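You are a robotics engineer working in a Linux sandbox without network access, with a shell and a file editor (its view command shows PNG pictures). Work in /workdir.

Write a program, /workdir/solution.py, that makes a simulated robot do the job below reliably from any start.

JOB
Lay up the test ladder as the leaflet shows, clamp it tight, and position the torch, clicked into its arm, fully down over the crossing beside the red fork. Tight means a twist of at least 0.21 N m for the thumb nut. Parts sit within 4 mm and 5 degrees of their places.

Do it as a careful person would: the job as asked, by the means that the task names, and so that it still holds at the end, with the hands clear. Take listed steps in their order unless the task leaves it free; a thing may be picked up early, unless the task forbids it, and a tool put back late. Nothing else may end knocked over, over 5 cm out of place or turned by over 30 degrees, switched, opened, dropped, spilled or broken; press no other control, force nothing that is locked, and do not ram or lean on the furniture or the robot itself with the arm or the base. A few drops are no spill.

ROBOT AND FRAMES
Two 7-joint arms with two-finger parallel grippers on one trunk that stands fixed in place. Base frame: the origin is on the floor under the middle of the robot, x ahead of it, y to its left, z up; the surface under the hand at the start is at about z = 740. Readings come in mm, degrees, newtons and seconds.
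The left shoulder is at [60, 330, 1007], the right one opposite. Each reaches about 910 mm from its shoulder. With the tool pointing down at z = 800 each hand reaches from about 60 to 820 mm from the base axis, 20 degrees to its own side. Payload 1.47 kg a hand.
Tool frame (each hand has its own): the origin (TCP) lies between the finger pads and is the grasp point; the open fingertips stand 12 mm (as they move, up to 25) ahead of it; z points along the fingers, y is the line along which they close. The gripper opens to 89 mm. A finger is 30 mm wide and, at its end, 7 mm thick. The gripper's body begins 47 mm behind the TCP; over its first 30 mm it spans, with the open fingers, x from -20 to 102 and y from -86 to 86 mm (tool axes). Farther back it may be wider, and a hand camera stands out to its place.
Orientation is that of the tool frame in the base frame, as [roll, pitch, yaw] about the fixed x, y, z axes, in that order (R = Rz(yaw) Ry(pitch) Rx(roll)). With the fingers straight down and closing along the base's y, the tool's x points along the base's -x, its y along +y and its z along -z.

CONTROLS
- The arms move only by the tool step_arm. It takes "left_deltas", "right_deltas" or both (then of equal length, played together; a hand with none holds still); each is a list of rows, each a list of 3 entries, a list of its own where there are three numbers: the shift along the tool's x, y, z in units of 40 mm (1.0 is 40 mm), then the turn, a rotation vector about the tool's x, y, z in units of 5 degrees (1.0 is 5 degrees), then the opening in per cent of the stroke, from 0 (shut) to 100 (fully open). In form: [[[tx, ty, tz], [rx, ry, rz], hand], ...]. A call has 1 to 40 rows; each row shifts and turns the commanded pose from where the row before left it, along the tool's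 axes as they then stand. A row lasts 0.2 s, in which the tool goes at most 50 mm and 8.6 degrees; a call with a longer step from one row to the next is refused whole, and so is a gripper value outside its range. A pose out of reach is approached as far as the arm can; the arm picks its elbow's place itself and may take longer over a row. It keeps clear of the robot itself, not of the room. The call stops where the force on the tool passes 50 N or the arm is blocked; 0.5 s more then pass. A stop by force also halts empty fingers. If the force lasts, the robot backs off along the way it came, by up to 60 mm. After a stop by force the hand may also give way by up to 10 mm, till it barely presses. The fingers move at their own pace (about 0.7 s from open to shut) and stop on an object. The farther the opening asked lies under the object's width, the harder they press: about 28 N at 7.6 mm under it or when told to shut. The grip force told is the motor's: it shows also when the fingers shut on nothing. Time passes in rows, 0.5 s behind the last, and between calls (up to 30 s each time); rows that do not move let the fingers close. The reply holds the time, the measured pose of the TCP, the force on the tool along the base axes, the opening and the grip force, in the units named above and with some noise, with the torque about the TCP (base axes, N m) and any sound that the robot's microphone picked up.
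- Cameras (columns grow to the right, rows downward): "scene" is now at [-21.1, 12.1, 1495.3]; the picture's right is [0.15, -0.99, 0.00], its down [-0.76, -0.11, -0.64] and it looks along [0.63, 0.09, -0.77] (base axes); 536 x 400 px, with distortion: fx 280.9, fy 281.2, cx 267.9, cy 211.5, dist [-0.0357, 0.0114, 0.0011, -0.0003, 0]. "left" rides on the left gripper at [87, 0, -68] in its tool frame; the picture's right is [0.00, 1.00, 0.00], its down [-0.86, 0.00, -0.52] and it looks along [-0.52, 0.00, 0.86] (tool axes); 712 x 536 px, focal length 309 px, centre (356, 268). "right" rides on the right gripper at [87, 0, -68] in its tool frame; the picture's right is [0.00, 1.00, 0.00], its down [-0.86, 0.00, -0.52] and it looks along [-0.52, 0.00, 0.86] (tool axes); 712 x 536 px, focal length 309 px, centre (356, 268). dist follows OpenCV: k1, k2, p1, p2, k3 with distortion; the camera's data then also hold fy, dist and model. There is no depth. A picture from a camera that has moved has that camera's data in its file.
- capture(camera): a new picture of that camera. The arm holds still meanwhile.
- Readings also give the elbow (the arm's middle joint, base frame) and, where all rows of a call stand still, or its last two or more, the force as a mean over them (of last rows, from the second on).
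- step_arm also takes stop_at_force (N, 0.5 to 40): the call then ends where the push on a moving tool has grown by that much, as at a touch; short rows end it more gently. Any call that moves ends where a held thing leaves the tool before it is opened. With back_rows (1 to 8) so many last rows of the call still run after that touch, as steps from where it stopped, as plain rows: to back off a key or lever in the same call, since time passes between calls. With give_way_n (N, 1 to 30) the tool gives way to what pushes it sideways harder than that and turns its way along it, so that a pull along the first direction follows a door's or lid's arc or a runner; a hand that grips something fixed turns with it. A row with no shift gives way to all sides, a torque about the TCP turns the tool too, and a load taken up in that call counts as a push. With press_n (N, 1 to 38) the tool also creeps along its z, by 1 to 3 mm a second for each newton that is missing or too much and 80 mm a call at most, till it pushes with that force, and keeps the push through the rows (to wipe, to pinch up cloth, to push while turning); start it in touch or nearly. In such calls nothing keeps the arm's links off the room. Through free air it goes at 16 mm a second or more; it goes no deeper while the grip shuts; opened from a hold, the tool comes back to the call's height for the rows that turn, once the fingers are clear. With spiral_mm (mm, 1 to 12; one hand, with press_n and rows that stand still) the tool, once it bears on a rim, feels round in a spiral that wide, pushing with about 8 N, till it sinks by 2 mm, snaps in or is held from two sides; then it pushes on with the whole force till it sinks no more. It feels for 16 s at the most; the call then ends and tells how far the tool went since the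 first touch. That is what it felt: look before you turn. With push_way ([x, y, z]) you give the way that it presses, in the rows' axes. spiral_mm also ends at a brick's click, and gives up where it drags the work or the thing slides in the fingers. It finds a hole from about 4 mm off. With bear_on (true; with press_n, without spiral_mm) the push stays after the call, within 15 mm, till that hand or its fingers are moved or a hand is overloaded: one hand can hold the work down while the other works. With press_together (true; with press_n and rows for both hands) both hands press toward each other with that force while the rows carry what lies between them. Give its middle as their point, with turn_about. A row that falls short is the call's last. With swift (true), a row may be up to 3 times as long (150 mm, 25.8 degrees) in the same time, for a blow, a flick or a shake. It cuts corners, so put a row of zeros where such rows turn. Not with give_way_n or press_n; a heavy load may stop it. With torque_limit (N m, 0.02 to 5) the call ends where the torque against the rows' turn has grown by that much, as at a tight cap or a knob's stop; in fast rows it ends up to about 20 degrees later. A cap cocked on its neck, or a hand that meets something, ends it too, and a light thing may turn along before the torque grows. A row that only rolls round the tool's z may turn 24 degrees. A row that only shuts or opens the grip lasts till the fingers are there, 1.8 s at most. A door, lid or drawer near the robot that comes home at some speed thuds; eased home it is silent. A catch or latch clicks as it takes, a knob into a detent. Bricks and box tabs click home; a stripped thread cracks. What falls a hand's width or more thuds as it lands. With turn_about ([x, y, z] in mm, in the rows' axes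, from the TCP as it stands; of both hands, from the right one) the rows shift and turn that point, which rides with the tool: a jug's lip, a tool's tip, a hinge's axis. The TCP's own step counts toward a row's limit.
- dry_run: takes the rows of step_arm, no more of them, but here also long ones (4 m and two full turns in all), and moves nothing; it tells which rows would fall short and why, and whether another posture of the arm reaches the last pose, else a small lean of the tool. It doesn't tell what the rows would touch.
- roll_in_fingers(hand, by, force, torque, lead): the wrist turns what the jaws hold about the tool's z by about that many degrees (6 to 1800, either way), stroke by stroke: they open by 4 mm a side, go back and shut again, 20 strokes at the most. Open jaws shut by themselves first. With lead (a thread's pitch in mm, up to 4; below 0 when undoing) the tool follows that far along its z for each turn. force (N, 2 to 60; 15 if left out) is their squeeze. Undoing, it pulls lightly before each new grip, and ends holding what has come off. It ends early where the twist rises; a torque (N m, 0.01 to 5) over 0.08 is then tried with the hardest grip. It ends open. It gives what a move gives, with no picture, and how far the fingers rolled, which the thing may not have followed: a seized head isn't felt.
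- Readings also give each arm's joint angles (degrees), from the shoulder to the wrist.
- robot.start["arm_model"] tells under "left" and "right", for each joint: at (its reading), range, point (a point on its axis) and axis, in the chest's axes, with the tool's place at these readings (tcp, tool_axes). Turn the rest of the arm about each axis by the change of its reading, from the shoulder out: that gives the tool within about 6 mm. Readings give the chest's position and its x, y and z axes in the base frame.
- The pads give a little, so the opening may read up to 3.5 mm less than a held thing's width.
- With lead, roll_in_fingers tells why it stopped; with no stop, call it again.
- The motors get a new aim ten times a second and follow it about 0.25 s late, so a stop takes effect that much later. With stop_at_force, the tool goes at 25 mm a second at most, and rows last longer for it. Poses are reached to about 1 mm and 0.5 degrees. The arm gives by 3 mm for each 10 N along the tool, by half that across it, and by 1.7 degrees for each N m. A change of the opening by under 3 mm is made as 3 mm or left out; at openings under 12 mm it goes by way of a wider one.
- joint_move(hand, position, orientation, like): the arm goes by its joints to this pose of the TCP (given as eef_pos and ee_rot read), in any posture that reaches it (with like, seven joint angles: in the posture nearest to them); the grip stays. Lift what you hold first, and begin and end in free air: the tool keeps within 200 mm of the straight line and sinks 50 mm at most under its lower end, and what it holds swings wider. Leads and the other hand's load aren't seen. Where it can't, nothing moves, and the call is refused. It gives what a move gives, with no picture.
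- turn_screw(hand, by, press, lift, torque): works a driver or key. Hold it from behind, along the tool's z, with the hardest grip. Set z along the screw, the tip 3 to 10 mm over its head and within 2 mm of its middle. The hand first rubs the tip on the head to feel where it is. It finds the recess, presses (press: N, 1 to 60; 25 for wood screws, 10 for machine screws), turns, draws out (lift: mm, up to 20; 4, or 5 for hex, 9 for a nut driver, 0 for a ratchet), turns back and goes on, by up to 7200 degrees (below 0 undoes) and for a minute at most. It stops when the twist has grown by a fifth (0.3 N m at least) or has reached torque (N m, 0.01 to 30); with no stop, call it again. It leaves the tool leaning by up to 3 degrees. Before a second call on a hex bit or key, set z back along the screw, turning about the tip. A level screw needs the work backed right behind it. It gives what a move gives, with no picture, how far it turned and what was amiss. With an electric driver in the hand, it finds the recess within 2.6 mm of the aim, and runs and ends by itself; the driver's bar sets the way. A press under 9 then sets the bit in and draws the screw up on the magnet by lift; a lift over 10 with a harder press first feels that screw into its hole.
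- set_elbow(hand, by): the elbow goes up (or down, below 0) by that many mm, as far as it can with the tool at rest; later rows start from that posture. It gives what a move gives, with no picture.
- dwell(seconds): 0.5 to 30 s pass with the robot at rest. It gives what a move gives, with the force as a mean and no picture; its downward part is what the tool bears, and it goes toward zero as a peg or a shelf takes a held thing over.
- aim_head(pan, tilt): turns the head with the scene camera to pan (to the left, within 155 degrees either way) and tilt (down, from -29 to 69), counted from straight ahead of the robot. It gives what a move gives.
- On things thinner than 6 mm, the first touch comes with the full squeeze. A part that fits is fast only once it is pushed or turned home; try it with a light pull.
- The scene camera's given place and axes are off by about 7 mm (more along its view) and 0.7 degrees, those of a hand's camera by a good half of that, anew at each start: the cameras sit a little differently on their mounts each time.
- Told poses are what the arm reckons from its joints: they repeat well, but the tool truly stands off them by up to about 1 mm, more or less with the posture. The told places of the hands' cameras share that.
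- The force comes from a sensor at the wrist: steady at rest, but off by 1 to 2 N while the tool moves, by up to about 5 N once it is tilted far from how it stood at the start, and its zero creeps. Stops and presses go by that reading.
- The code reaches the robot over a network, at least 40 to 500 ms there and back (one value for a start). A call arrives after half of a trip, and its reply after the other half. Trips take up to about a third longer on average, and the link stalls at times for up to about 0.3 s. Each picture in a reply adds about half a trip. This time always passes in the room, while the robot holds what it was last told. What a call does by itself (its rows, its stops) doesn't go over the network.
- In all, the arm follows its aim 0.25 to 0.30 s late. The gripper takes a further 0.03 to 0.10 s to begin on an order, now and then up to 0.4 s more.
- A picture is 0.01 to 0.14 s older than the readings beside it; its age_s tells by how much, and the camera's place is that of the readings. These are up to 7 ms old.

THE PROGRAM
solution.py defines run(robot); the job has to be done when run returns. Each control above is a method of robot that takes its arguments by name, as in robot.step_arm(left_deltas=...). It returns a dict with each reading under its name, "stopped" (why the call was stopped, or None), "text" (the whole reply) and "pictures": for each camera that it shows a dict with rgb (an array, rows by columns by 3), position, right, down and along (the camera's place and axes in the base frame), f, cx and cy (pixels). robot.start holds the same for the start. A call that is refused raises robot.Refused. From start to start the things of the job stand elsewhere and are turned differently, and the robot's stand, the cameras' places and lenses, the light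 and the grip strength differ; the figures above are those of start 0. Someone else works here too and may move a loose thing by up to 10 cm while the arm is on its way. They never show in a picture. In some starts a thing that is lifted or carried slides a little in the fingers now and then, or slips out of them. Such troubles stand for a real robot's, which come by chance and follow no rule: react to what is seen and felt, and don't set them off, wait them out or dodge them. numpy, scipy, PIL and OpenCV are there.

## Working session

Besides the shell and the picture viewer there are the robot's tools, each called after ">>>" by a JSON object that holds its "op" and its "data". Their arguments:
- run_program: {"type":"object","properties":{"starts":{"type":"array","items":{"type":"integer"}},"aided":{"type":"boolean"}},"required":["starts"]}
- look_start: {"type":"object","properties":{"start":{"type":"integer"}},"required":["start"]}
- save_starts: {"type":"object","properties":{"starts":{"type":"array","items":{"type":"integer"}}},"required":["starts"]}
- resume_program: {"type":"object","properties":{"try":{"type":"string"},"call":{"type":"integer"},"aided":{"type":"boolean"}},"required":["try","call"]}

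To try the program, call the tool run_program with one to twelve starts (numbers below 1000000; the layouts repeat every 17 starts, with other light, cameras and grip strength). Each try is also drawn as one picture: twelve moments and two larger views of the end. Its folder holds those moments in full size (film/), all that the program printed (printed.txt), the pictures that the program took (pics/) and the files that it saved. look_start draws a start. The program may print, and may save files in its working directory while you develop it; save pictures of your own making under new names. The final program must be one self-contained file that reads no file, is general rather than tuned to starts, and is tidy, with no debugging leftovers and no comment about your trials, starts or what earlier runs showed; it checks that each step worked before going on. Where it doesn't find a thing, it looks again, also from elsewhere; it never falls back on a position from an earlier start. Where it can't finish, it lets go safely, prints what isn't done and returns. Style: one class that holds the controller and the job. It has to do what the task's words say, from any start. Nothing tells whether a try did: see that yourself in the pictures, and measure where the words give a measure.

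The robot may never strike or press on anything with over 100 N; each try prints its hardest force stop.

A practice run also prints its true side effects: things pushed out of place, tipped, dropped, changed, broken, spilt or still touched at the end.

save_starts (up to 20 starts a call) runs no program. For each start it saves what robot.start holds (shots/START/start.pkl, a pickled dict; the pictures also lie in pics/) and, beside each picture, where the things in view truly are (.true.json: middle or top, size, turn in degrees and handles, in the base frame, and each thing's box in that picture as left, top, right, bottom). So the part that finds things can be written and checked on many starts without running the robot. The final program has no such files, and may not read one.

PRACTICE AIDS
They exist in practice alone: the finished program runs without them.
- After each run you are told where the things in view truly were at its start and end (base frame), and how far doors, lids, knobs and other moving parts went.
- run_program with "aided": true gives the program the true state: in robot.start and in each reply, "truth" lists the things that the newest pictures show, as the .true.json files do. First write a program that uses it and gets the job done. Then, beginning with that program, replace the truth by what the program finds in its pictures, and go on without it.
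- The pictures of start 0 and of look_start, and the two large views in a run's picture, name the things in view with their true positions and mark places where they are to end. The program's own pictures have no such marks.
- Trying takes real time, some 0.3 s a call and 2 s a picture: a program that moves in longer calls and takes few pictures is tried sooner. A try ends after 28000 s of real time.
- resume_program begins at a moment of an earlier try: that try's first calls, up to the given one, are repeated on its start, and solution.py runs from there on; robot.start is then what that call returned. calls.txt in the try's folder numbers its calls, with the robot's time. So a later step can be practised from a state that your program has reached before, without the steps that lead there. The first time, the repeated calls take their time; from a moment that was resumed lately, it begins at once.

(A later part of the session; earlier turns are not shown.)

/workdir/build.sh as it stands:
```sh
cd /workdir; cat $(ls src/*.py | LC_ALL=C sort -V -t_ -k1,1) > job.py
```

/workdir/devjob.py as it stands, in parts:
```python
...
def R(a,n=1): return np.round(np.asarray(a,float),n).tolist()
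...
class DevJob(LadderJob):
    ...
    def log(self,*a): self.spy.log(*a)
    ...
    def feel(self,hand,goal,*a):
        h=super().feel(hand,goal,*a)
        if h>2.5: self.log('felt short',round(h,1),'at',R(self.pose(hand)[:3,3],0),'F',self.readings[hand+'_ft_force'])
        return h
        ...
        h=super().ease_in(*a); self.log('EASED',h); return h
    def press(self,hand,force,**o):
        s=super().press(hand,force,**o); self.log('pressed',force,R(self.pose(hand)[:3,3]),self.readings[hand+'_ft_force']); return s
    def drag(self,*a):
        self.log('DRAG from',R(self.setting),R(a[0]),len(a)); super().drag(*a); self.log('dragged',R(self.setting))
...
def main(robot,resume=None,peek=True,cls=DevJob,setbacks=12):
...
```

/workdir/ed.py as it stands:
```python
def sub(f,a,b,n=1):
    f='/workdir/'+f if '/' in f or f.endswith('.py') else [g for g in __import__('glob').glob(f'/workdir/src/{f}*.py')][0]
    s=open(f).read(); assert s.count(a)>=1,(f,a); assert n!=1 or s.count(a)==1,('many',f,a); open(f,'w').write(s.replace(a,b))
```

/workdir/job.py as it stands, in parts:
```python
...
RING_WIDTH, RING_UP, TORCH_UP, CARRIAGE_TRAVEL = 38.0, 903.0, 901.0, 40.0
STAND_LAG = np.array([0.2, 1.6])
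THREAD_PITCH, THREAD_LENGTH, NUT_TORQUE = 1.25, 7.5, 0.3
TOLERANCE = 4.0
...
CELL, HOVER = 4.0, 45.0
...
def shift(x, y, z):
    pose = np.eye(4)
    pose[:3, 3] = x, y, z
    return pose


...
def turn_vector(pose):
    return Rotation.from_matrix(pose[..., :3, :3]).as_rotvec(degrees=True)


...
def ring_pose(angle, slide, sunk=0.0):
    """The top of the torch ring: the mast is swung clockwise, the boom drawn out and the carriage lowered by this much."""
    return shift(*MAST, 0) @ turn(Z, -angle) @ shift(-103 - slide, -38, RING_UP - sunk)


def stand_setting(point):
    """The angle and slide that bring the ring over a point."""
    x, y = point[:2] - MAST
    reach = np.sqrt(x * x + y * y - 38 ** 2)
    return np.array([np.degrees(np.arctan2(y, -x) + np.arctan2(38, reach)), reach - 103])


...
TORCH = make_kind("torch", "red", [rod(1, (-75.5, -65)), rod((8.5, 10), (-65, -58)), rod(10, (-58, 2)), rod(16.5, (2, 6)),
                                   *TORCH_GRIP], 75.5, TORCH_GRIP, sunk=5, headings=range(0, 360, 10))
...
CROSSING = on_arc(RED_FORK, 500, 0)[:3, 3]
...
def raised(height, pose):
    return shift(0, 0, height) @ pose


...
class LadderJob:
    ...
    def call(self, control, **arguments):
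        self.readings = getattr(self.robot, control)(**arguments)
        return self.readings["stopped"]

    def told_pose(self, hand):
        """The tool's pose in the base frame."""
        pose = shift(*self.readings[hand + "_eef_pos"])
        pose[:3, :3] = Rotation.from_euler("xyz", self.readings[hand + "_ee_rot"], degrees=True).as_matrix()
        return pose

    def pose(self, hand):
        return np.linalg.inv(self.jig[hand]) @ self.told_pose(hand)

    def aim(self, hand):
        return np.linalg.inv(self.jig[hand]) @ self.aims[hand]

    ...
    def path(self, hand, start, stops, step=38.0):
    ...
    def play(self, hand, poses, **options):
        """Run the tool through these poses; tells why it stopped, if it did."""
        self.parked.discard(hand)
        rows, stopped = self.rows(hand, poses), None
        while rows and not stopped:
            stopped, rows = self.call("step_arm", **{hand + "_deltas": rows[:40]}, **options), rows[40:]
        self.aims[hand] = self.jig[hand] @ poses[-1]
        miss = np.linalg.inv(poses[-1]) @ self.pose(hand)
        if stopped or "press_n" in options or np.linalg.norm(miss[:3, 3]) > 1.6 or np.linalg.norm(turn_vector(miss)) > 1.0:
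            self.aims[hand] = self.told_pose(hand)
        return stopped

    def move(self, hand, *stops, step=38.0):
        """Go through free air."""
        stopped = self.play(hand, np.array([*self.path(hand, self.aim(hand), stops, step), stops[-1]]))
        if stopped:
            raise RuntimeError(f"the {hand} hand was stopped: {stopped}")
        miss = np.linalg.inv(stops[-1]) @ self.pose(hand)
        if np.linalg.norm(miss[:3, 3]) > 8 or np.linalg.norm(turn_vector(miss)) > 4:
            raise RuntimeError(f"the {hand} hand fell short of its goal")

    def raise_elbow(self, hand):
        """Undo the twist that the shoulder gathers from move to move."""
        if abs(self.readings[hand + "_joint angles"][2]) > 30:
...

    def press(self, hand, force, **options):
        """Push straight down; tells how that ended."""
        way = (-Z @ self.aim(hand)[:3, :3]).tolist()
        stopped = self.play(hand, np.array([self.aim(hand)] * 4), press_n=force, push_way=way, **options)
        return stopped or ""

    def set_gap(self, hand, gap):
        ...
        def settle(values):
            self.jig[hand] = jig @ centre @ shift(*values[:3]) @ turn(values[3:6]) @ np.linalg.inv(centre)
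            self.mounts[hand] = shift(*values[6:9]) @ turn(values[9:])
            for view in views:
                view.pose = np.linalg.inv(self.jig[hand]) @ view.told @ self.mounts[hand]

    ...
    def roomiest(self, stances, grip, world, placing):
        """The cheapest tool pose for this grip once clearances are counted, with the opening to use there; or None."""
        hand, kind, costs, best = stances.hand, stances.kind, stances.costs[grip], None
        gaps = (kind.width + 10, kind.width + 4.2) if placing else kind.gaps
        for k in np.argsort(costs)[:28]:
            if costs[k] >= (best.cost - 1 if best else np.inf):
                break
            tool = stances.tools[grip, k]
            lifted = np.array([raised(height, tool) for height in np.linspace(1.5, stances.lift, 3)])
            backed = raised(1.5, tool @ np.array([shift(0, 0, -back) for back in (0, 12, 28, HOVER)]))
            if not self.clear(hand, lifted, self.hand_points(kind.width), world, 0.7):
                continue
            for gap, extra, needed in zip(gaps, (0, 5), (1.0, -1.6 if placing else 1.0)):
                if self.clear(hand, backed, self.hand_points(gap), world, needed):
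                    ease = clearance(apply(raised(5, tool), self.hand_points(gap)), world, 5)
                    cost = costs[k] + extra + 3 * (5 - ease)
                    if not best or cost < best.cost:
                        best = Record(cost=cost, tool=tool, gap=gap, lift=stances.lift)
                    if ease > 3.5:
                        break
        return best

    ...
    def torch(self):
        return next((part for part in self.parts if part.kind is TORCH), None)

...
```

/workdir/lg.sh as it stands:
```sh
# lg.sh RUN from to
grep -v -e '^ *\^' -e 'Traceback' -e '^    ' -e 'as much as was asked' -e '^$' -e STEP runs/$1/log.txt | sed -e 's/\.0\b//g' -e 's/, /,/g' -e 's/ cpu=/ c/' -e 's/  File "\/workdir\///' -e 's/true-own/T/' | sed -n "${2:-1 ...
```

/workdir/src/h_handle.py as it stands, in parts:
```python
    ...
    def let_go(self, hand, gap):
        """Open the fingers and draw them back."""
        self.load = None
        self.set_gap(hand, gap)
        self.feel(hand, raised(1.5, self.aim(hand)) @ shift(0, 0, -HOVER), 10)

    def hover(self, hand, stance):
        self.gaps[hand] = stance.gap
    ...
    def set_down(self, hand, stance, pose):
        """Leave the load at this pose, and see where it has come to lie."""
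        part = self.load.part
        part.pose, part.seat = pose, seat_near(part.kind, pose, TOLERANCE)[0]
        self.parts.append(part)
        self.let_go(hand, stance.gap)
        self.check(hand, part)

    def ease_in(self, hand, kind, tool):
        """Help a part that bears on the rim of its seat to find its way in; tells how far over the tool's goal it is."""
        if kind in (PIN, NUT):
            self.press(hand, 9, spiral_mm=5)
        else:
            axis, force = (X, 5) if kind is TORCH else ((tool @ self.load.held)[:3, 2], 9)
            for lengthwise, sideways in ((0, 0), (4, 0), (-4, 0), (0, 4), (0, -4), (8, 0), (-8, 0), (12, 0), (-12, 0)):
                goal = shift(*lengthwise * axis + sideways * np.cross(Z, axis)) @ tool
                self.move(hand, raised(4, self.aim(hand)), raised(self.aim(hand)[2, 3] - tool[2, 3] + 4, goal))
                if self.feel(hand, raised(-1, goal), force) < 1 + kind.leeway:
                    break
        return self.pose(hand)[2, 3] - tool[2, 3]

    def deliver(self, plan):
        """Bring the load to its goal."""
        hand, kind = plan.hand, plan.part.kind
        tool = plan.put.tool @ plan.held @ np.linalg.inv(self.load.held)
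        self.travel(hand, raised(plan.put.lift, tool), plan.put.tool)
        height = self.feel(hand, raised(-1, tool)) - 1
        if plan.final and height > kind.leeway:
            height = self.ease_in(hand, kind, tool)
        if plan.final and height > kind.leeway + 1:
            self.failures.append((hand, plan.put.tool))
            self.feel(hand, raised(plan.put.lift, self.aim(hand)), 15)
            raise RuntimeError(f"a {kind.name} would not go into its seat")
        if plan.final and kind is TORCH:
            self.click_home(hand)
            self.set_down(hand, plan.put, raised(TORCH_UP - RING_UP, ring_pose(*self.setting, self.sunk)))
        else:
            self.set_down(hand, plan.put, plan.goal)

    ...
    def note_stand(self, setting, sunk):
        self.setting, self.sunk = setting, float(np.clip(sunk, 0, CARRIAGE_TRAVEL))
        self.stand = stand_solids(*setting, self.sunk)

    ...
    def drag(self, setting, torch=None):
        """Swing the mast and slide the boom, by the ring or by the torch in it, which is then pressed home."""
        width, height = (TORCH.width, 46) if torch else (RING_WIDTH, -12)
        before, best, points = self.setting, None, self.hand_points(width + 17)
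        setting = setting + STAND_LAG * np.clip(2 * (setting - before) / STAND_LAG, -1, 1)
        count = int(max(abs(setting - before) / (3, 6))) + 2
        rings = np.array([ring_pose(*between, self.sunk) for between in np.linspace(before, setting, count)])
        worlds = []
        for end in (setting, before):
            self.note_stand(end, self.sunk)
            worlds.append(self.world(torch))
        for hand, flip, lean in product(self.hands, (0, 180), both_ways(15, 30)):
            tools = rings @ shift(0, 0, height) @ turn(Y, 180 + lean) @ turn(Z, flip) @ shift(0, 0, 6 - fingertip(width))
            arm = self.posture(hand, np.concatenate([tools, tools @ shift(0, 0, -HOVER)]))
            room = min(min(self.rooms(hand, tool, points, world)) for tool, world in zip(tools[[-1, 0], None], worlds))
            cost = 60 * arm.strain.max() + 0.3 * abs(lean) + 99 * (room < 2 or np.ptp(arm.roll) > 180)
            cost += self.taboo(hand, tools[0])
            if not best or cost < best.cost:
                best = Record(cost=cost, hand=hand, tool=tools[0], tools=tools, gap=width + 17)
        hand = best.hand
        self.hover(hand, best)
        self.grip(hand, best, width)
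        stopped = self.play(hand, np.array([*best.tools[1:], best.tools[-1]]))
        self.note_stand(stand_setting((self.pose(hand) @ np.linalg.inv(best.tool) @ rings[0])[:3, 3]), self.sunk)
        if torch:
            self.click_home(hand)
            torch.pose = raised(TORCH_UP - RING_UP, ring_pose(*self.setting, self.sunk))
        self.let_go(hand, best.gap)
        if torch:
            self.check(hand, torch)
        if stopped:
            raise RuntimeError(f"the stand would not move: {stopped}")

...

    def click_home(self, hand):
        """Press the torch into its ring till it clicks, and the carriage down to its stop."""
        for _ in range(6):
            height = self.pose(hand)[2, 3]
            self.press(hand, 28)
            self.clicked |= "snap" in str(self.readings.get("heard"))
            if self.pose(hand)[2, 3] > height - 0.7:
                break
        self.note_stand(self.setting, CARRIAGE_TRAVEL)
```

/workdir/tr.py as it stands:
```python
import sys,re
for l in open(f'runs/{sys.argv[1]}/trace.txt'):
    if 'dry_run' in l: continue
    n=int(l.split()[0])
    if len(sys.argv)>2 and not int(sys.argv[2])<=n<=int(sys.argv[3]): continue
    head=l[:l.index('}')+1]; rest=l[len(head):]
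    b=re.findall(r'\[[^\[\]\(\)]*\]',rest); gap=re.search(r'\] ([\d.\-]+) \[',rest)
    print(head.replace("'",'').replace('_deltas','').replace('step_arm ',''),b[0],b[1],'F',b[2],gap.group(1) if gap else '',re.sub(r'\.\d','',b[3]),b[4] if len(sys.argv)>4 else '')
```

```bash
cd /workdir; sh lg.sh 025_start5 1 50 170; python3 tr.py 025_start5 600 612 | cut -c1-200
```

```text
[573 t=1286 c3] ring True [-0.1,0.5] 0 [-43.5,-298.2]
[573 t=1286 c3] DRAG from [-0.1,0.5] [89.2,62.2] 1
[581 t=1314 c3] felt short 3.8 at [20,-93,956] F [-0.1,-0.1,-0.1]
[581 t=1314 c3] dragged [88.5,61.6]
[587 t=1320 c4] ring True [88.8,61.9] 0 [18.7,-95.9]
[587 t=1320 c4] PLAN torch[139,-149,837]z[-0,-0,1]->[19,-96,903] l C1 [t0 g44 c1] [t0 g38 c0 d0]
[593 t=1325 c5] confirm torch[141,-150,837]z[0,0,1] sc 0.95 moved 2.8 [590,593] 
[598 t=1337 c5] took torch[141,-150,837]z[0,0,1]->[19,-96,903] l C0 [t0 g44 c0] [t0 g38 c0 d0] gap 28.7
[601 t=1340 c5] in hand  gap 28.7 x [-0.48,-0.88,-0]
[602 t=1346 c5] contact [19,-95.9,957]
[603 t=1347 c5] brisk 0 8 [20.1,-95.9,955.6] [-1.9,2.1,8.1] None
[605 t=1349 c5] brisk 12 8 [21,-96,953.7] [-1.9,2.5,8] None
[607 t=1351 c5]    step_arm stopped: None heard: snap
[607 t=1351 c5] brisk 30 10 [21.2,-95.8,948.1] [0.1,2.2,5.1] snap
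[608 t=1352 c5] pressed 28 [21,-96.1,930.3] [-1.4,2.7,8.6]
[609 t=1354 c5] pressed 28 [22,-96.8,915.4] [-2.7,3,14.9]
[610 t=1356 c5] pressed 28 [24.6,-98.3,915.1] [-2.9,3.3,25.3]
[612 t=1361 c5] felt short 17.5 at [20,-96,945] F [0.1,-0.1,-0.2]
[616 t=1364 c5] confirm torch[24,-99,861]z[0,-0,1] sc 0.94 moved 6 [613,616] 
[616 t=1364 c5] DRAG from [90.6,57.4] [89.2,62.2] 2
[621 t=1374 c5] contact [19.5,-96.9,928]
[622 t=1375 c5] brisk 0 8 [20.1,-96.6,928] [-1.8,-1,11.1] None
[623 t=1376 c5] SETBACK the left hand fell short of its goal < move click_home drag drag mount_torch
[623 t=1376 c5] DRAG from [90.6,57.4] [89.2,62.2] 2
[628 t=1384 c5] contact [19.2,-96.3,928.7]
[629 t=1385 c5] brisk 0 8 [20.2,-96.2,928.5] [-1.2,-0.8,11] None
[630 t=1386 c5] SETBACK the left hand fell short of its goal < move click_home drag drag mount_torch
[630 t=1386 c6] DRAG from [90.6,57.4] [89.2,62.2] 2
[635 t=1394 c6] contact [19.2,-95.9,927.7]
[636 t=1395 c6] brisk 0 8 [20,-95.8,927.5] [-2.8,0.4,11.6] None
[637 t=1396 c6] SETBACK the left hand fell short of its goal < move click_home drag drag mount_torch
[637 t=1396 c6] DRAG from [90.6,57.4] [89.2,62.2] 2
[642 t=1404 c6] contact [19.1,-96.8,927.6]
[643 t=1405 c6] brisk 0 8 [20,-96.4,927.3] [-1.9,-0.9,10.7] None
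[644 t=1406 c6] SETBACK the left hand fell short of its goal < move click_home drag drag mount_torch
[644 t=1406 c6] DRAG from [90.6,57.4] [89.2,62.2] 2
[649 t=1414 c6] contact [19.9,-96.4,927.6]
[650 t=1415 c6] brisk 0 8 [21.5,-96.5,927.2] [-0.2,-1.6,10.3] None
[651 t=1416 c6]    step_arm stopped: stopped in row 2 (left hand): the held thing left the tool; the commanded pose is now the measured one heard: None
[651 t=1416 c6] SETBACK the left hand was stopped: stopped in row 2 (left hand): the held thing left the tool; the commanded pose is now the measured one < move click_hom
[651 t=1416 c6] DRAG from [90.6,57.4] [89.2,62.2] 2
[657 t=1427 c6] SETBACK a grip missed < grip drag drag mount_torch step
[657 t=1427 c6] DRAG from [90.6,57.4] [89.2,62.2] 2
[664 t=1445 c6] SETBACK a grip missed < grip drag drag mount_torch step
[664 t=1445 c6] DRAG from [90.6,57.4] [89.2,62.2] 2
[671 t=1464 c7] SETBACK a grip missed < grip drag drag mount_torch step
[671 t=1464 c7] DRAG from [90.6,57.4] [89.2,62.2] 2
[678 t=1483 c7] SETBACK a grip missed < grip drag drag mount_torch step
[678 t=1483 c7] DRAG from [90.6,57.4] [89.2,62.2] 2
[685 t=1504 c7] SETBACK a grip missed < grip drag drag mount_torch step
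600 t=1340.0 {left: 9} [463.0, 33.9, 1043.6] [-180.0, 0.1, -118.6] F [-0.3, -0.1, -2.3] 28.7 [22, 4, 14, 99, -1, 76, -81] 
602 t=1345.5 {left: 22, stop_at_force: 4.5} [463.5, 33.9, 957.2] [-180.0, 0.1, -118.6] F [-0.1, -0.2, -1.5] 28.7 [22, 6, 14, 110, -2, 62, -80] 
603 t=1346.6 {left: 2} [464.6, 33.9, 955.8] [-179.8, 0.2, -118.6] F [-1.9, 2.1, 8.1] 28.7 [22, 6, 14, 111, -2, 62, -80] 
604 t=1347.7 {left: 2} [463.5, 33.6, 960.9] [-180.0, 0.2, -118.6] F [0.0, 0.0, -2.2] 28.7 [22, 6, 14, 110, -2, 63, -80] 
605 t=1348.8 {left: 2} [465.5, 33.8, 953.9] [-179.9, 0.2, -118.6] F [-1.9, 2.5, 8.0] 28.7 [22, 7, 14, 111, -2, 62, -80] 
606 t=1349.9 {left: 2} [464.8, 34.6, 977.8] [-180.0, 0.1, -118.6] F [-0.1, -0.1, -2.0] 28.7 [22, 5, 14, 108, -1, 66, -81] 
607 t=1351.0 {left: 2} [465.7, 34.0, 948.3] [-179.8, 0.2, -118.5] F [0.1, 2.2, 5.1] 28.7 [22, 7, 14, 111, -2, 61, -80] 
608 t=1352.5 {left: 4, press_n: 28, push_way: [0.004087957836093504, 0.003242201448735696, 0.9999863882726086]} [465.5, 33.7, 930.5] [-179.8, 0.2, -118.5] F [-1.4, 2.7, 8.6] 28.7 [22, 8, 14, 113, -2, 
609 t=1354.0 {left: 4, press_n: 28, push_way: [0.004087957836093504, 0.003242201448735696, 0.9999863882726086]} [466.5, 33.0, 915.6] [-179.7, 0.2, -118.7] F [-2.7, 3.0, 14.9] 28.7 [22, 9, 14, 114, -3,
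610 t=1355.6 {left: 4, press_n: 28, push_way: [0.004087087047054462, 0.0049854176737394815, 0.9999792204491493]} [469.1, 31.5, 915.3] [-179.1, 0.3, -118.8] F [-2.9, 3.3, 25.3] 29.0 [22, 9, 14, 114, -3
611 t=1357.8 {left: 2} [469.0, 31.4, 915.2] [-179.3, 0.3, -118.8] F [-0.1, -0.2, -0.1] 38.3 [22, 9, 14, 114, -3, 55, -80] 
612 t=1360.9 {left: 12, stop_at_force: 10} [464.7, 33.5, 944.8] [-179.9, 0.3, -118.3] F [0.1, -0.1, -0.2] 38.3 [21, 7, 15, 112, -2, 60, -80] 
```

View /workdir/runs/025_start5/film.png

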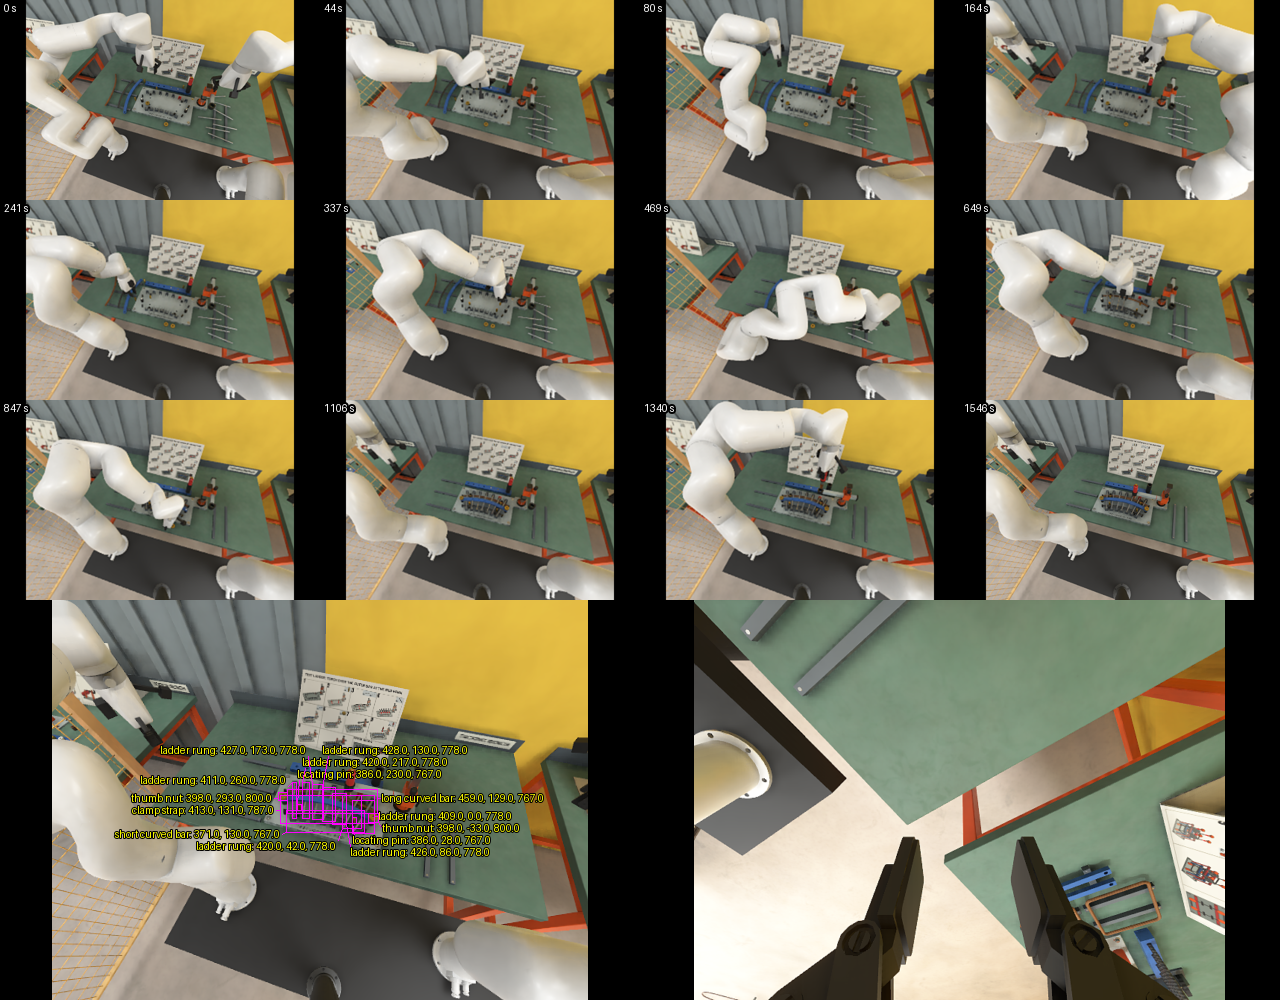

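```bash
cd /workdir; python3 - <<'E'
from ed import sub
sub('c_','''        self.aims[hand] = self.jig[hand] @ poses[-1]
        miss = np.linalg.inv(poses[-1]) @ self.pose(hand)
        if stopped or "press_n" in options or np.linalg.norm(miss[:3, 3]) > 1.6 or np.linalg.norm(turn_vector(miss)) > 1.0:
            self.aims[hand] = self.told_pose(hand)
        return stopped
''','''        self.aims[hand] = self.told_pose(hand) if stopped else self.jig[hand] @ poses[-1]
        return stopped
''')
sub('c_','''        miss = np.linalg.inv(stops[-1]) @ self.pose(hand)
        if np.linalg.norm(miss[:3, 3]) > 8 or np.linalg.norm(turn_vector(miss)) > 4:
''','''        miss = np.linalg.inv(stops[-1]) @ self.pose(hand)
        miss = max(np.linalg.norm(miss[:3, 3]), 1.6 * np.linalg.norm(turn_vector(miss)))
        if miss > 1.6:
            self.aims[hand] = self.told_pose(hand)
        if miss > 8:
''')
sub('c_','''        """Push straight down; tells how that ended."""
        way = (-Z @ self.aim(hand)[:3, :3]).tolist()
        stopped = self.play(hand, np.array([self.aim(hand)] * 4), press_n=force, push_way=way, **options)
        return stopped or ""
''','''        """Push straight down for a moment."""
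        way = (-Z @ self.aim(hand)[:3, :3]).tolist()
        self.play(hand, np.array([self.aim(hand)] * rows), press_n=force, push_way=way, **options)
        self.aims[hand][2, 3] = self.told_pose(hand)[2, 3]

    def steer(self, hand, goal):
        """Bring a tool that drags something over the goal, aiming past it by what friction holds it back."""
        for _ in range(5):
            miss = (goal - self.pose(hand))[:2, 3]
            if 0.7 < np.linalg.norm(miss) < 12:
                self.play(hand, np.array([shift(*0.8 * miss, 0) @ self.aim(hand)] * 2))
''')
sub('c_','def press(self, hand, force, **options):','def press(self, hand, force, rows=4, **options):')
sub('a1','STAND_LAG = np.array([0.2, 1.6])\n','')
sub('h_','''        setting = setting + STAND_LAG * np.clip(2 * (setting - before) / STAND_LAG, -1, 1)
''','')
sub('h_','''        stopped = self.play(hand, np.array([*best.tools[1:], best.tools[-1]]))
        self.note_stand(stand_setting((self.pose(hand) @ np.linalg.inv(best.tool) @ rings[0])[:3, 3]), self.sunk)
        if torch:
            self.click_home(hand)
            torch.pose''','''        stopped = self.play(hand, np.array([*best.tools[1:], best.tools[-1]]))
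        if torch and not (self.clicked and self.sunk > CARRIAGE_TRAVEL - 2):
            self.press_home(hand)
        self.steer(hand, best.tools[-1])
        self.note_stand(stand_setting((self.pose(hand) @ np.linalg.inv(best.tool) @ rings[0])[:3, 3]), self.sunk)
        if torch:
            torch.pose''')
sub('h_','''which is then pressed home."""''','''which is pressed home if need be."""''')
s=open('src/h_handle.py').read()
a=s.index('    def click_home(')
s=s[:a]+'''    def listen(self):
        self.clicked |= "snap" in str(self.readings.get("heard"))

    def click_in(self, hand):
        """Click the torch into the ring in which it stands, and lower it over the crossing.

        The carriage yields to less than the click takes, so that needs a brisk push.
        """
        here = self.pose(hand)
        self.move(hand, raised(28, here))
        self.play(hand, np.array([raised(-14, here)] * 2))
        self.listen()
        self.press_home(hand)
        self.steer(hand, shift(*CROSSING - ring_pose(*self.setting)[:3, 3]) @ here)
        self.note_stand(stand_setting((ring_pose(*self.setting) + self.pose(hand) - here)[:3, 3]), self.sunk)

    def press_home(self, hand):
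        """Press on the torch till the carriage is at its stop, and harder if it hasn't clicked yet."""
        for force in (16, 16, 16, 16, 24, 32):
            height = self.pose(hand)[2, 3]
            self.press(hand, force, 10)
            self.listen()
            if self.clicked and self.pose(hand)[2, 3] > height - 1:
                break
        self.note_stand(self.setting, CARRIAGE_TRAVEL)
'''
s=s.replace('''            self.click_home(hand)
            self.set_down(''','''            self.click_in(hand)
            self.set_down(''')
open('src/h_handle.py','w').write(s)
sub('g_','''        gaps = (kind.width + 10, kind.width + 4.2) if placing else kind.gaps''','''        gaps = (kind.width + 10, kind.width + 4.2) if placing and kind is not TORCH else kind.gaps''')
sub('./devjob.py','''    def press(self,hand,force,**o):
        s=super().press(hand,force,**o);''','''    def steer(self,hand,goal):
        a=self.pose(hand); super().steer(hand,goal); self.log('steered',R(a[:3,3]),'->',R(self.pose(hand)[:3,3]),'goal',R(goal[:2,3]),'aim',R(self.aim(hand)[:3,3]),self.readings[hand+'_ft_force'])
    def press(self,hand,force,*a,**o):
        s=super().press(hand,force,*a,**o);''')
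E
sh build.sh; cat > solution.py <<'E'
import sys; sys.path.insert(0,'/workdir')
import devjob
def run(robot): devjob.main(robot,('024_start5',567))
E
```

```text
(no output)
```

>>> {"op": "resume_program", "data": {"try": "024_start5", "call": 567, "aided": true}}

```text
start 5: the program ran to its end; ended at 1382 s after 56 calls; force stops 0; side effects: none; picture: runs/026_start5/film.png
truly, at the start (base frame, mm): locating pin middle [400.0, 350.0, 763.0], turned -169.0 degrees; locating pin middle [595.0, 346.0, 763.0], turned -165.0 degrees; locating pin middle [614.0, 22.0, 763.0], turned -180.0 degrees; locating pin middle [542.0, 224.0, 763.0], turned -91.0 degrees; long curved bar middle [456.0, 578.0, 756.0], turned -165.0 degrees; short curved bar middle [440.0, 458.0, 759.0], turned 0.0 degrees; ladder rung middle [273.0, -277.0, 756.0], turned -9.0 degrees; ladder rung middle [326.0, -259.0, 756.0], turned 3.0 degrees; ladder rung middle [359.0, -305.0, 756.0], turned 1.0 degrees; ladder rung middle [397.0, -204.0, 753.0], turned 4.0 degrees; ladder rung middle [547.0, -275.0, 744.0], turned -7.0 degrees; ladder rung middle [455.0, -289.0, 756.0], turned -20.0 degrees; ladder rung middle [606.0, -243.0, 744.0], turned 20.0 degrees; clamp strap middle [440.0, 396.0, 757.0], turned 0.0 degrees; thumb nut middle [271.0, 76.0, 748.0], turned 68.0 degrees; thumb nut middle [386.0, 246.0, 768.0], turned -112.0 degrees
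truly, at the end (base frame, mm): locating pin middle [386.0, 230.0, 767.0], turned 141.0 degrees; locating pin middle [445.0, 15.0, 767.0], turned 107.0 degrees; locating pin middle [386.0, 28.0, 767.0], turned 123.0 degrees; locating pin middle [445.0, 245.0, 767.0], turned -6.0 degrees; long curved bar middle [459.0, 129.0, 767.0], turned -90.0 degrees; short curved bar middle [371.0, 130.0, 767.0], turned -90.0 degrees; ladder rung middle [420.0, 42.0, 778.0], turned 79.0 degrees; ladder rung middle [420.0, 217.0, 778.0], turned 101.0 degrees; ladder rung middle [409.0, 0.0, 778.0], turned 74.0 degrees; ladder rung middle [411.0, 260.0, 778.0], turned 106.0 degrees; ladder rung middle [426.0, 86.0, 778.0], turned 84.0 degrees; ladder rung middle [428.0, 130.0, 778.0], turned 90.0 degrees; ladder rung middle [427.0, 173.0, 778.0], turned -85.0 degrees; clamp strap middle [413.0, 131.0, 787.0], turned -90.0 degrees; thumb nut middle [398.0, 293.0, 800.0], turned 77.0 degrees; thumb nut middle [398.0, -33.0, 800.0], turned -177.0 degrees
Setback: the left hand fell short of its goal
The job is done.
```

```bash
cd /workdir; sh lg.sh 026_start5 1 50 170
```

```text
[573 t=1286 c2] ring True [-0.1,0.4] 0 [-43.3,-298.2]
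[573 t=1286 c2] DRAG from [-0.1,0.4] [89.2,62.2] 1
[584 t=1315 c3] steered [17.5,-98.3,909.6] -> [20.4,-94.1,909.6] goal [19.6,-95.4] aim [21,-92.8,909.5] [-1.9,-2.1,1.7]
[586 t=1319 c3] dragged [89.4,63.3]
[592 t=1325 c3] ring True [89.6,62.5] 0 [20.8,-94.7]
[592 t=1325 c3] PLAN torch[139,-149,837]z[-0,-0,1]->[21,-95,903] l C1 [t0 g44 c1] [t0 g44 c0 d0]
[598 t=1330 c4] confirm torch[141,-150,836]z[0,0,1] sc 0.95 moved 2.8 [595,598] 
[603 t=1342 c4] took torch[141,-150,836]z[0,0,1]->[21,-95,903] l C2 [t0 g44 c1] [t0 g44 c0 d0] gap 28.7
[606 t=1345 c4] in hand  gap 28.7 x [-0.49,-0.87,0]
[610 t=1356 c4] pressed 16 [21.9,-96.9,934] [-1.2,1.4,8.2]
[611 t=1359 c4] pressed 16 [21.6,-96.9,919.6] [0,1.7,8.4]
[612 t=1361 c4] pressed 16 [22.9,-97.4,916.2] [-1.9,2.8,13.5]
[613 t=1364 c4] pressed 16 [23.1,-97.7,916.1] [-1.7,2.2,14.7]
[614 t=1367 c4]    step_arm stopped: None heard: snap
[614 t=1367 c4] pressed 24 [23.7,-98.2,915.2] [-2.2,3,22.1]
[617 t=1370 c4] steered [23.7,-98.2,915.2] -> [19.1,-97,915] goal [19,-96.7] aim [13.6,-91.8,915.2] [3.7,-3.8,18.9]
[619 t=1375 c4] felt short 15.2 at [13,-92,946] F [-0.3,-0.2,0]
[622 t=1378 c4] SETBACK the left hand fell short of its goal < move look_at look_across check set_down
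[623 t=1382 c4] END ['torch[20,-96,861]z[0,0,1]']
```

```bash
cd /workdir; sed -n '/^607 /,$p' runs/026_start5/trace.txt | sed -e 's/push_way[^}]*//' | cut -c1-330
```

```text
607 t=1350.9 step_arm {'left_deltas': 22, 'stop_at_force': 4.5} [464.8, 33.8, 956.7] [179.9, -0.1, -119.7] [-0.3, 0.5, -0.1] 28.7 [22.2, 6.9, 14.6, 110.7, -1.8, 62.8, -82.2] [133.9, 285.1, 1291.9] [('stopped', "stopped in row 22 (left hand): the force on the tool changed by as much as was asked; the commanded pose now lies on th
608 t=1352.0 step_arm {'left_deltas': 2} [464.6, 33.0, 984.6] [179.9, -0.1, -119.7] [0.0, -0.2, -1.9] 28.7 [22.1, 5.8, 14.7, 107.3, -1.4, 67.2, -82.4] [128.9, 288.0, 1293.0] [("left joints allow a turn about the tool's z of", [90.0, -260.0])]
609 t=1353.2 step_arm {'left_deltas': 2} [465.9, 33.3, 948.5] [-179.9, 0.0, -119.6] [-1.0, 2.8, 8.1] 28.7 [22.1, 7.4, 14.7, 111.5, -2.1, 61.3, -81.9] [137.0, 284.1, 1291.0] [("left joints allow a turn about the tool's z of", [90.0, -260.0])]
610 t=1355.9 step_arm {'left_deltas': 10, 'press_n': 16, '} [466.4, 32.9, 934.2] [-179.8, -0.1, -119.7] [-1.2, 1.4, 8.2] 28.7 [22.1, 8.2, 14.7, 112.9, -2.3, 58.9, -81.8] [139.9, 283.2, 1290.1] [("left joints allow a turn about the tool's z of", [90.0, -260.0])]
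611 t=1358.6 step_arm {'left_deltas': 10, 'press_n': 16, '} [466.1, 32.9, 919.8] [-179.7, -0.1, -119.6] [0.0, 1.7, 8.4] 28.7 [22.2, 9.2, 14.7, 114.3, -2.7, 56.6, -81.5] [144.7, 281.0, 1288.1] [("left joints allow a turn about the tool's z of", [90.0, -260.0])]
612 t=1361.3 step_arm {'left_deltas': 10, 'press_n': 16, '} [467.4, 32.4, 916.4] [-179.7, 0.0, -119.7] [-1.9, 2.8, 13.5] 28.7 [22.2, 9.6, 14.7, 114.3, -2.9, 56.1, -81.4] [147.0, 280.1, 1287.1] [("left joints allow a turn about the tool's z of", [90.0, -260.0])]
613 t=1364.0 step_arm {'left_deltas': 10, 'press_n': 16, '} [467.6, 32.1, 916.3] [-179.5, -0.1, -119.7] [-1.7, 2.2, 14.7] 28.7 [22.1, 9.6, 14.7, 114.4, -2.9, 55.9, -81.4] [145.9, 280.1, 1286.9] [("left joints allow a turn about the tool's z of", [90.0, -260.0])]
614 t=1366.7 step_arm {'left_deltas': 10, 'press_n': 24, '} [468.2, 31.6, 915.4] [-179.4, -0.1, -119.8] [-2.2, 3.0, 22.1] 28.7 [22.1, 9.8, 14.7, 114.3, -2.9, 55.7, -81.6] [147.1, 280.0, 1287.2] [("left joints allow a turn about the tool's z of", [100.0, -260.0]), ('heard', 'snap')]
615 t=1367.8 step_arm {'left_deltas': 2} [466.7, 31.3, 915.4] [-179.2, -0.1, -119.3] [2.9, -1.3, 20.3] 28.7 [22.2, 9.3, 14.8, 114.9, -2.8, 55.3, -80.9] [145.0, 281.0, 1287.9] [("left joints allow a turn about the tool's z of", [90.0, -260.0])]
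616 t=1368.9 step_arm {'left_deltas': 2} [464.1, 31.2, 915.1] [-179.0, -0.4, -119.2] [4.0, -3.8, 18.7] 29.0 [22.1, 8.9, 14.8, 115.6, -2.4, 54.9, -81.0] [143.0, 281.9, 1289.0] [("left joints allow a turn about the tool's z of", [90.0, -260.0])]
617 t=1370.0 step_arm {'left_deltas': 2} [463.6, 32.8, 915.2] [-179.0, -0.4, -119.3] [3.7, -3.8, 18.9] 29.0 [22.0, 8.6, 14.8, 115.9, -2.3, 54.8, -81.3] [142.0, 282.0, 1289.0] [("left joints allow a turn about the tool's z of", [90.0, -260.0])]
618 t=1371.7 step_arm {'left_deltas': 2} [464.4, 33.0, 915.2] [-179.2, -0.5, -119.1] [0.0, -0.2, 0.0] 44.6 [21.9, 8.7, 14.8, 115.7, -2.3, 55.0, -81.3] [143.0, 282.1, 1289.1] [("left joints allow a turn about the tool's z of", [90.0, -260.0])]
619 t=1374.8 step_arm {'left_deltas': 12, 'stop_at_force': 10} [458.0, 37.6, 946.7] [179.9, -0.3, -119.9] [-0.3, -0.2, 0.0] 44.6 [21.6, 6.0, 15.1, 113.5, -1.4, 60.9, -82.5] [130.0, 287.0, 1292.9] [("left joints allow a turn about the tool's z of", [90.0, -260.0])]
621 dry_run {'left_deltas': 6} every row is in reach
622 t=1377.6 step_arm {'left_deltas': 7} [445.6, 106.8, 943.9] [-180.0, 0.1, -140.1] [-0.1, -0.2, 0.0] 44.6 [17.9, -3.2, 12.0, 124.5, 0.7, 58.6, -110.6] [89.9, 309.2, 1302.0] [("left joints allow a turn about the tool's z of", [60.0, -280.0])]
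623 t=1382.0 step_arm {'left_deltas': 18} [336.4, 632.3, 1058.7] [179.6, -0.2, -32.6] [-0.1, -0.1, 0.1] 44.6 [-20.8, -14.6, -23.6, 115.7, -5.7, 78.1, -75.0] [26.8, 340.0, 1303.1] [("left joints allow a turn about the tool's z of", [150.0, -250.0])]
```

```bash
cd /workdir; grep -h -o "stopped in row.*commanded pose now lies[^']*" runs/026_start5/trace.txt | head -1 | cut -c1-400; grep -h -o "heard: [a-zA-Z].*" runs/024_*/log.txt | sort | uniq -c; python3 - <<'E'
from ed import sub
sub('c_','''        self.readings = getattr(self.robot, control)(**arguments)
''','''        self.readings = getattr(self.robot, control)(**arguments)
        self.clicked |= "snap" in str(self.readings.get("heard"))
''')
sub('c_','''    def move(self, hand, *stops, step=38.0):''','''    def settle(self, hand):
        """In free air, take the tool's pose for its aim if the two have come apart; tells by how much they had."""
        miss = np.linalg.inv(self.aims[hand]) @ self.told_pose(hand)
        miss = max(np.linalg.norm(miss[:3, 3]), 1.6 * np.linalg.norm(turn_vector(miss)))
        if miss > 1.6:
            self.aims[hand] = self.told_pose(hand)
        return miss

    def move(self, hand, *stops, step=38.0):''')
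sub('c_','''        miss = np.linalg.inv(stops[-1]) @ self.pose(hand)
        miss = max(np.linalg.norm(miss[:3, 3]), 1.6 * np.linalg.norm(turn_vector(miss)))
        if miss > 1.6:
            self.aims[hand] = self.told_pose(hand)
        if miss > 8:
''','''        if self.settle(hand) > 8:
''')
sub('c_','''    def press(self, hand, force, rows=4, **options):
        """Push straight down for a moment."""
        way = (-Z @ self.aim(hand)[:3, :3]).tolist()
        self.play(hand, np.array([self.aim(hand)] * rows), press_n=force, push_way=way, **options)
        self.aims[hand][2, 3] = self.told_pose(hand)[2, 3]
''','''    def spiral(self, hand):
        """Push straight down and feel round for a hole or a stud."""
        way = (-Z @ self.aim(hand)[:3, :3]).tolist()
        self.play(hand, np.array([self.aim(hand)] * 4), press_n=9, push_way=way, spiral_mm=5)
        self.aims[hand] = self.told_pose(hand)
''')
sub('h_','self.press(hand, 9, spiral_mm=5)','self.spiral(hand)')
sub('h_','''shift(0, 0, -HOVER), 10)
''','''shift(0, 0, -HOVER), 10)
        self.settle(hand)
''')
s=open('src/h_handle.py').read()
a=s.index('    def listen(')
s=s[:a]+'''    def click_in(self, hand):
        """Click the torch into the ring in which it stands, and lower it over the crossing.

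        The carriage yields to less than the click takes, so that needs a brisk push.
        """
        here = self.pose(hand)
        if self.sunk < 10:
            self.move(hand, raised(45, here))
            self.play(hand, np.array([raised(height, here) for height in (10, -25, -25)]))
        self.press_home(hand)
        self.steer(hand, shift(*CROSSING - ring_pose(*self.setting)[:3, 3]) @ here)
        self.note_stand(stand_setting((ring_pose(*self.setting) + self.pose(hand) - here)[:3, 3]), self.sunk)

    def press_home(self, hand):
        """Press on the torch till the carriage is at its stop, and harder if it hasn't clicked yet."""
        for force in (17, 25, 33):
            self.feel(hand, raised(-70, self.aim(hand)), force)
            if self.clicked:
                break
        self.note_stand(self.setting, CARRIAGE_TRAVEL)
'''
open('src/h_handle.py','w').write(s)
s=open('devjob.py').read(); a=s.index('    def press(self'); b=s.index('    def drag(')
open('devjob.py','w').write(s[:a]+s[b:])
E
sh build.sh
```

```text
stopped in row 22 (left hand): the force on the tool changed by as much as was asked; the commanded pose now lies on the row's line, as far along as the tool got"), ("left joints allow a turn about the tool's z of", [90.0, -260.0]), ('stopped in row 22 (left hand)', "the force on the tool changed by as much as was asked; the commanded pose now lies on the row
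    104 heard: None
      1 heard: snap
      1 heard: thud
```

>>> {"op": "resume_program", "data": {"try": "024_start5", "call": 567, "aided": true}}

```text
start 5: the program ran to its end; ended at 1427 s after 79 calls; force stops 0; side effects: none; picture: runs/027_start5/film.png
truly, at the start (base frame, mm): locating pin middle [400.0, 350.0, 763.0], turned -169.0 degrees; locating pin middle [595.0, 346.0, 763.0], turned -165.0 degrees; locating pin middle [614.0, 22.0, 763.0], turned -180.0 degrees; locating pin middle [542.0, 224.0, 763.0], turned -91.0 degrees; long curved bar middle [456.0, 578.0, 756.0], turned -165.0 degrees; short curved bar middle [440.0, 458.0, 759.0], turned 0.0 degrees; ladder rung middle [273.0, -277.0, 756.0], turned -9.0 degrees; ladder rung middle [326.0, -259.0, 756.0], turned 3.0 degrees; ladder rung middle [359.0, -305.0, 756.0], turned 1.0 degrees; ladder rung middle [397.0, -204.0, 753.0], turned 4.0 degrees; ladder rung middle [547.0, -275.0, 744.0], turned -7.0 degrees; ladder rung middle [455.0, -289.0, 756.0], turned -20.0 degrees; ladder rung middle [606.0, -243.0, 744.0], turned 20.0 degrees; clamp strap middle [440.0, 396.0, 757.0], turned 0.0 degrees; thumb nut middle [271.0, 76.0, 748.0], turned 68.0 degrees; thumb nut middle [386.0, 246.0, 768.0], turned -112.0 degrees
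truly, at the end (base frame, mm): locating pin middle [386.0, 230.0, 767.0], turned 141.0 degrees; locating pin middle [445.0, 15.0, 767.0], turned 107.0 degrees; locating pin middle [386.0, 28.0, 767.0], turned 123.0 degrees; long curved bar middle [459.0, 129.0, 767.0], turned -90.0 degrees; short curved bar middle [371.0, 130.0, 767.0], turned -90.0 degrees; ladder rung middle [420.0, 42.0, 778.0], turned 79.0 degrees; ladder rung middle [420.0, 217.0, 778.0], turned 101.0 degrees; ladder rung middle [409.0, 0.0, 778.0], turned 74.0 degrees; ladder rung middle [411.0, 260.0, 778.0], turned 106.0 degrees; ladder rung middle [426.0, 86.0, 778.0], turned 84.0 degrees; ladder rung middle [428.0, 130.0, 778.0], turned 90.0 degrees; ladder rung middle [427.0, 173.0, 778.0], turned -85.0 degrees; clamp strap middle [413.0, 131.0, 787.0], turned -90.0 degrees; thumb nut middle [398.0, 293.0, 800.0], turned 77.0 degrees; thumb nut middle [398.0, -33.0, 800.0], turned -177.0 degrees; tacking torch middle [464.0, 34.0, 862.0], turned -169.0 degrees
Setback: the left hand was stopped: stopped in row 16 (left hand): the held thing left the tool; the commanded pose is now the measured one
The job is done.
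```

```bash
cd /workdir; sh lg.sh 027_start5 8 50 170; python3 tr.py 027_start5 605 620 | cut -c1-140
```

```text
[600 t=1338 c3]    step_arm stopped: stopped in row 16 (left hand): the held thing left the tool; the commanded pose is now the measured one heard: None
[600 t=1338 c3] SETBACK the left hand was stopped: stopped in row 16 (left hand): the held thing left the tool; the commanded pose is now the measured one < feel feel tak
[609 t=1358 c6] detect 2 views: torch[142,-149,838]z[0,0,1]0.74 missing {}
[617 t=1375 c7] ring True [89.2,61.5] 0 [19.8,-96]
[617 t=1375 c7] PLAN torch[142,-149,838]z[0,0,1]->[20,-96,903] l C0 [t0 g44 c0] [t0 g44 c0 d0]
[623 t=1381 c7] confirm torch[141,-149,837]z[0,0,1] sc 0.91 moved 1.5 [620,623] 
[628 t=1394 c8] took torch[141,-149,837]z[0,0,1]->[20,-96,903] l C1 [t0 g44 c1] [t0 g44 c0 d0] gap 28.7
[631 t=1398 c8] in hand  gap 28.7 x [-0.86,-0.51,-0]
[636 t=1411 c8] felt short 53.6 at [24,-99,915] F [0.6,-0.9,-1.4]
[639 t=1414 c8] steered [24.1,-99.3,915.5] -> [18.6,-96.4,915.8] goal [19,-96.3] aim [17.6,-95.5,915.5] [4.9,-3.5,-2.6]
[645 t=1422 c8] confirm torch[19,-96,861]z[0,0,1] sc 0.91 moved 0.9 [642,645] 
[646 t=1427 c8] END ['torch[19,-96,861]z[0,0,1]']
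605 t=1351.7 {right: 13} [593.8, -130.9, 877.2] [-167.1, 12.6, 1.4] F [0.5, 0.1, -0.5] 43.2 [21, 31, -9, 88, 21, 71, 4] 
608 t=1357.9 {right: 19} [637.0, -114.8, 852.6] [171.1, 15.5, -121.3] F [0.2, 0.2, -0.4] 43.2 [36, 34, -26, 93, 39, 56, 112] 
610 t=1365.4 {right: 29} [438.2, -488.6, 1060.2] [179.9, 0.0, 57.1] F [0.5, 0.4, -0.6] 43.2 [20, -17, -36, 115, -10, 78, -70] 
611 t=1366.9 set_elbow {hand: right, by: 150} [438.4, -488.1, 1060.2] [179.9, 0.0, 57.1] F [0.7, 0.3, -0.4] 43.2 [-15, -13, -6, 115, -1, 77,
613 t=1371.2 {left: 17} [476.8, 102.8, 1065.0] [-179.9, 0.1, -100.2] F [0.1, -0.1, -0.1] 43.6 [15, -1, 13, 101, 0, 79, -71] 
616 t=1374.7 {left: 11} [432.0, 21.3, 1029.9] [179.9, 0.0, -160.2] F [-0.1, -0.1, 0.2] 43.6 [21, 0, 18, 105, -0, 73, -120] 
619 t=1378.0 {left: 8} [563.5, 107.9, 907.8] [-170.8, -15.5, -121.2] F [-0.1, 0.2, 0.2] 43.6 [9, 15, 9, 110, 19, 50, -113] 
```

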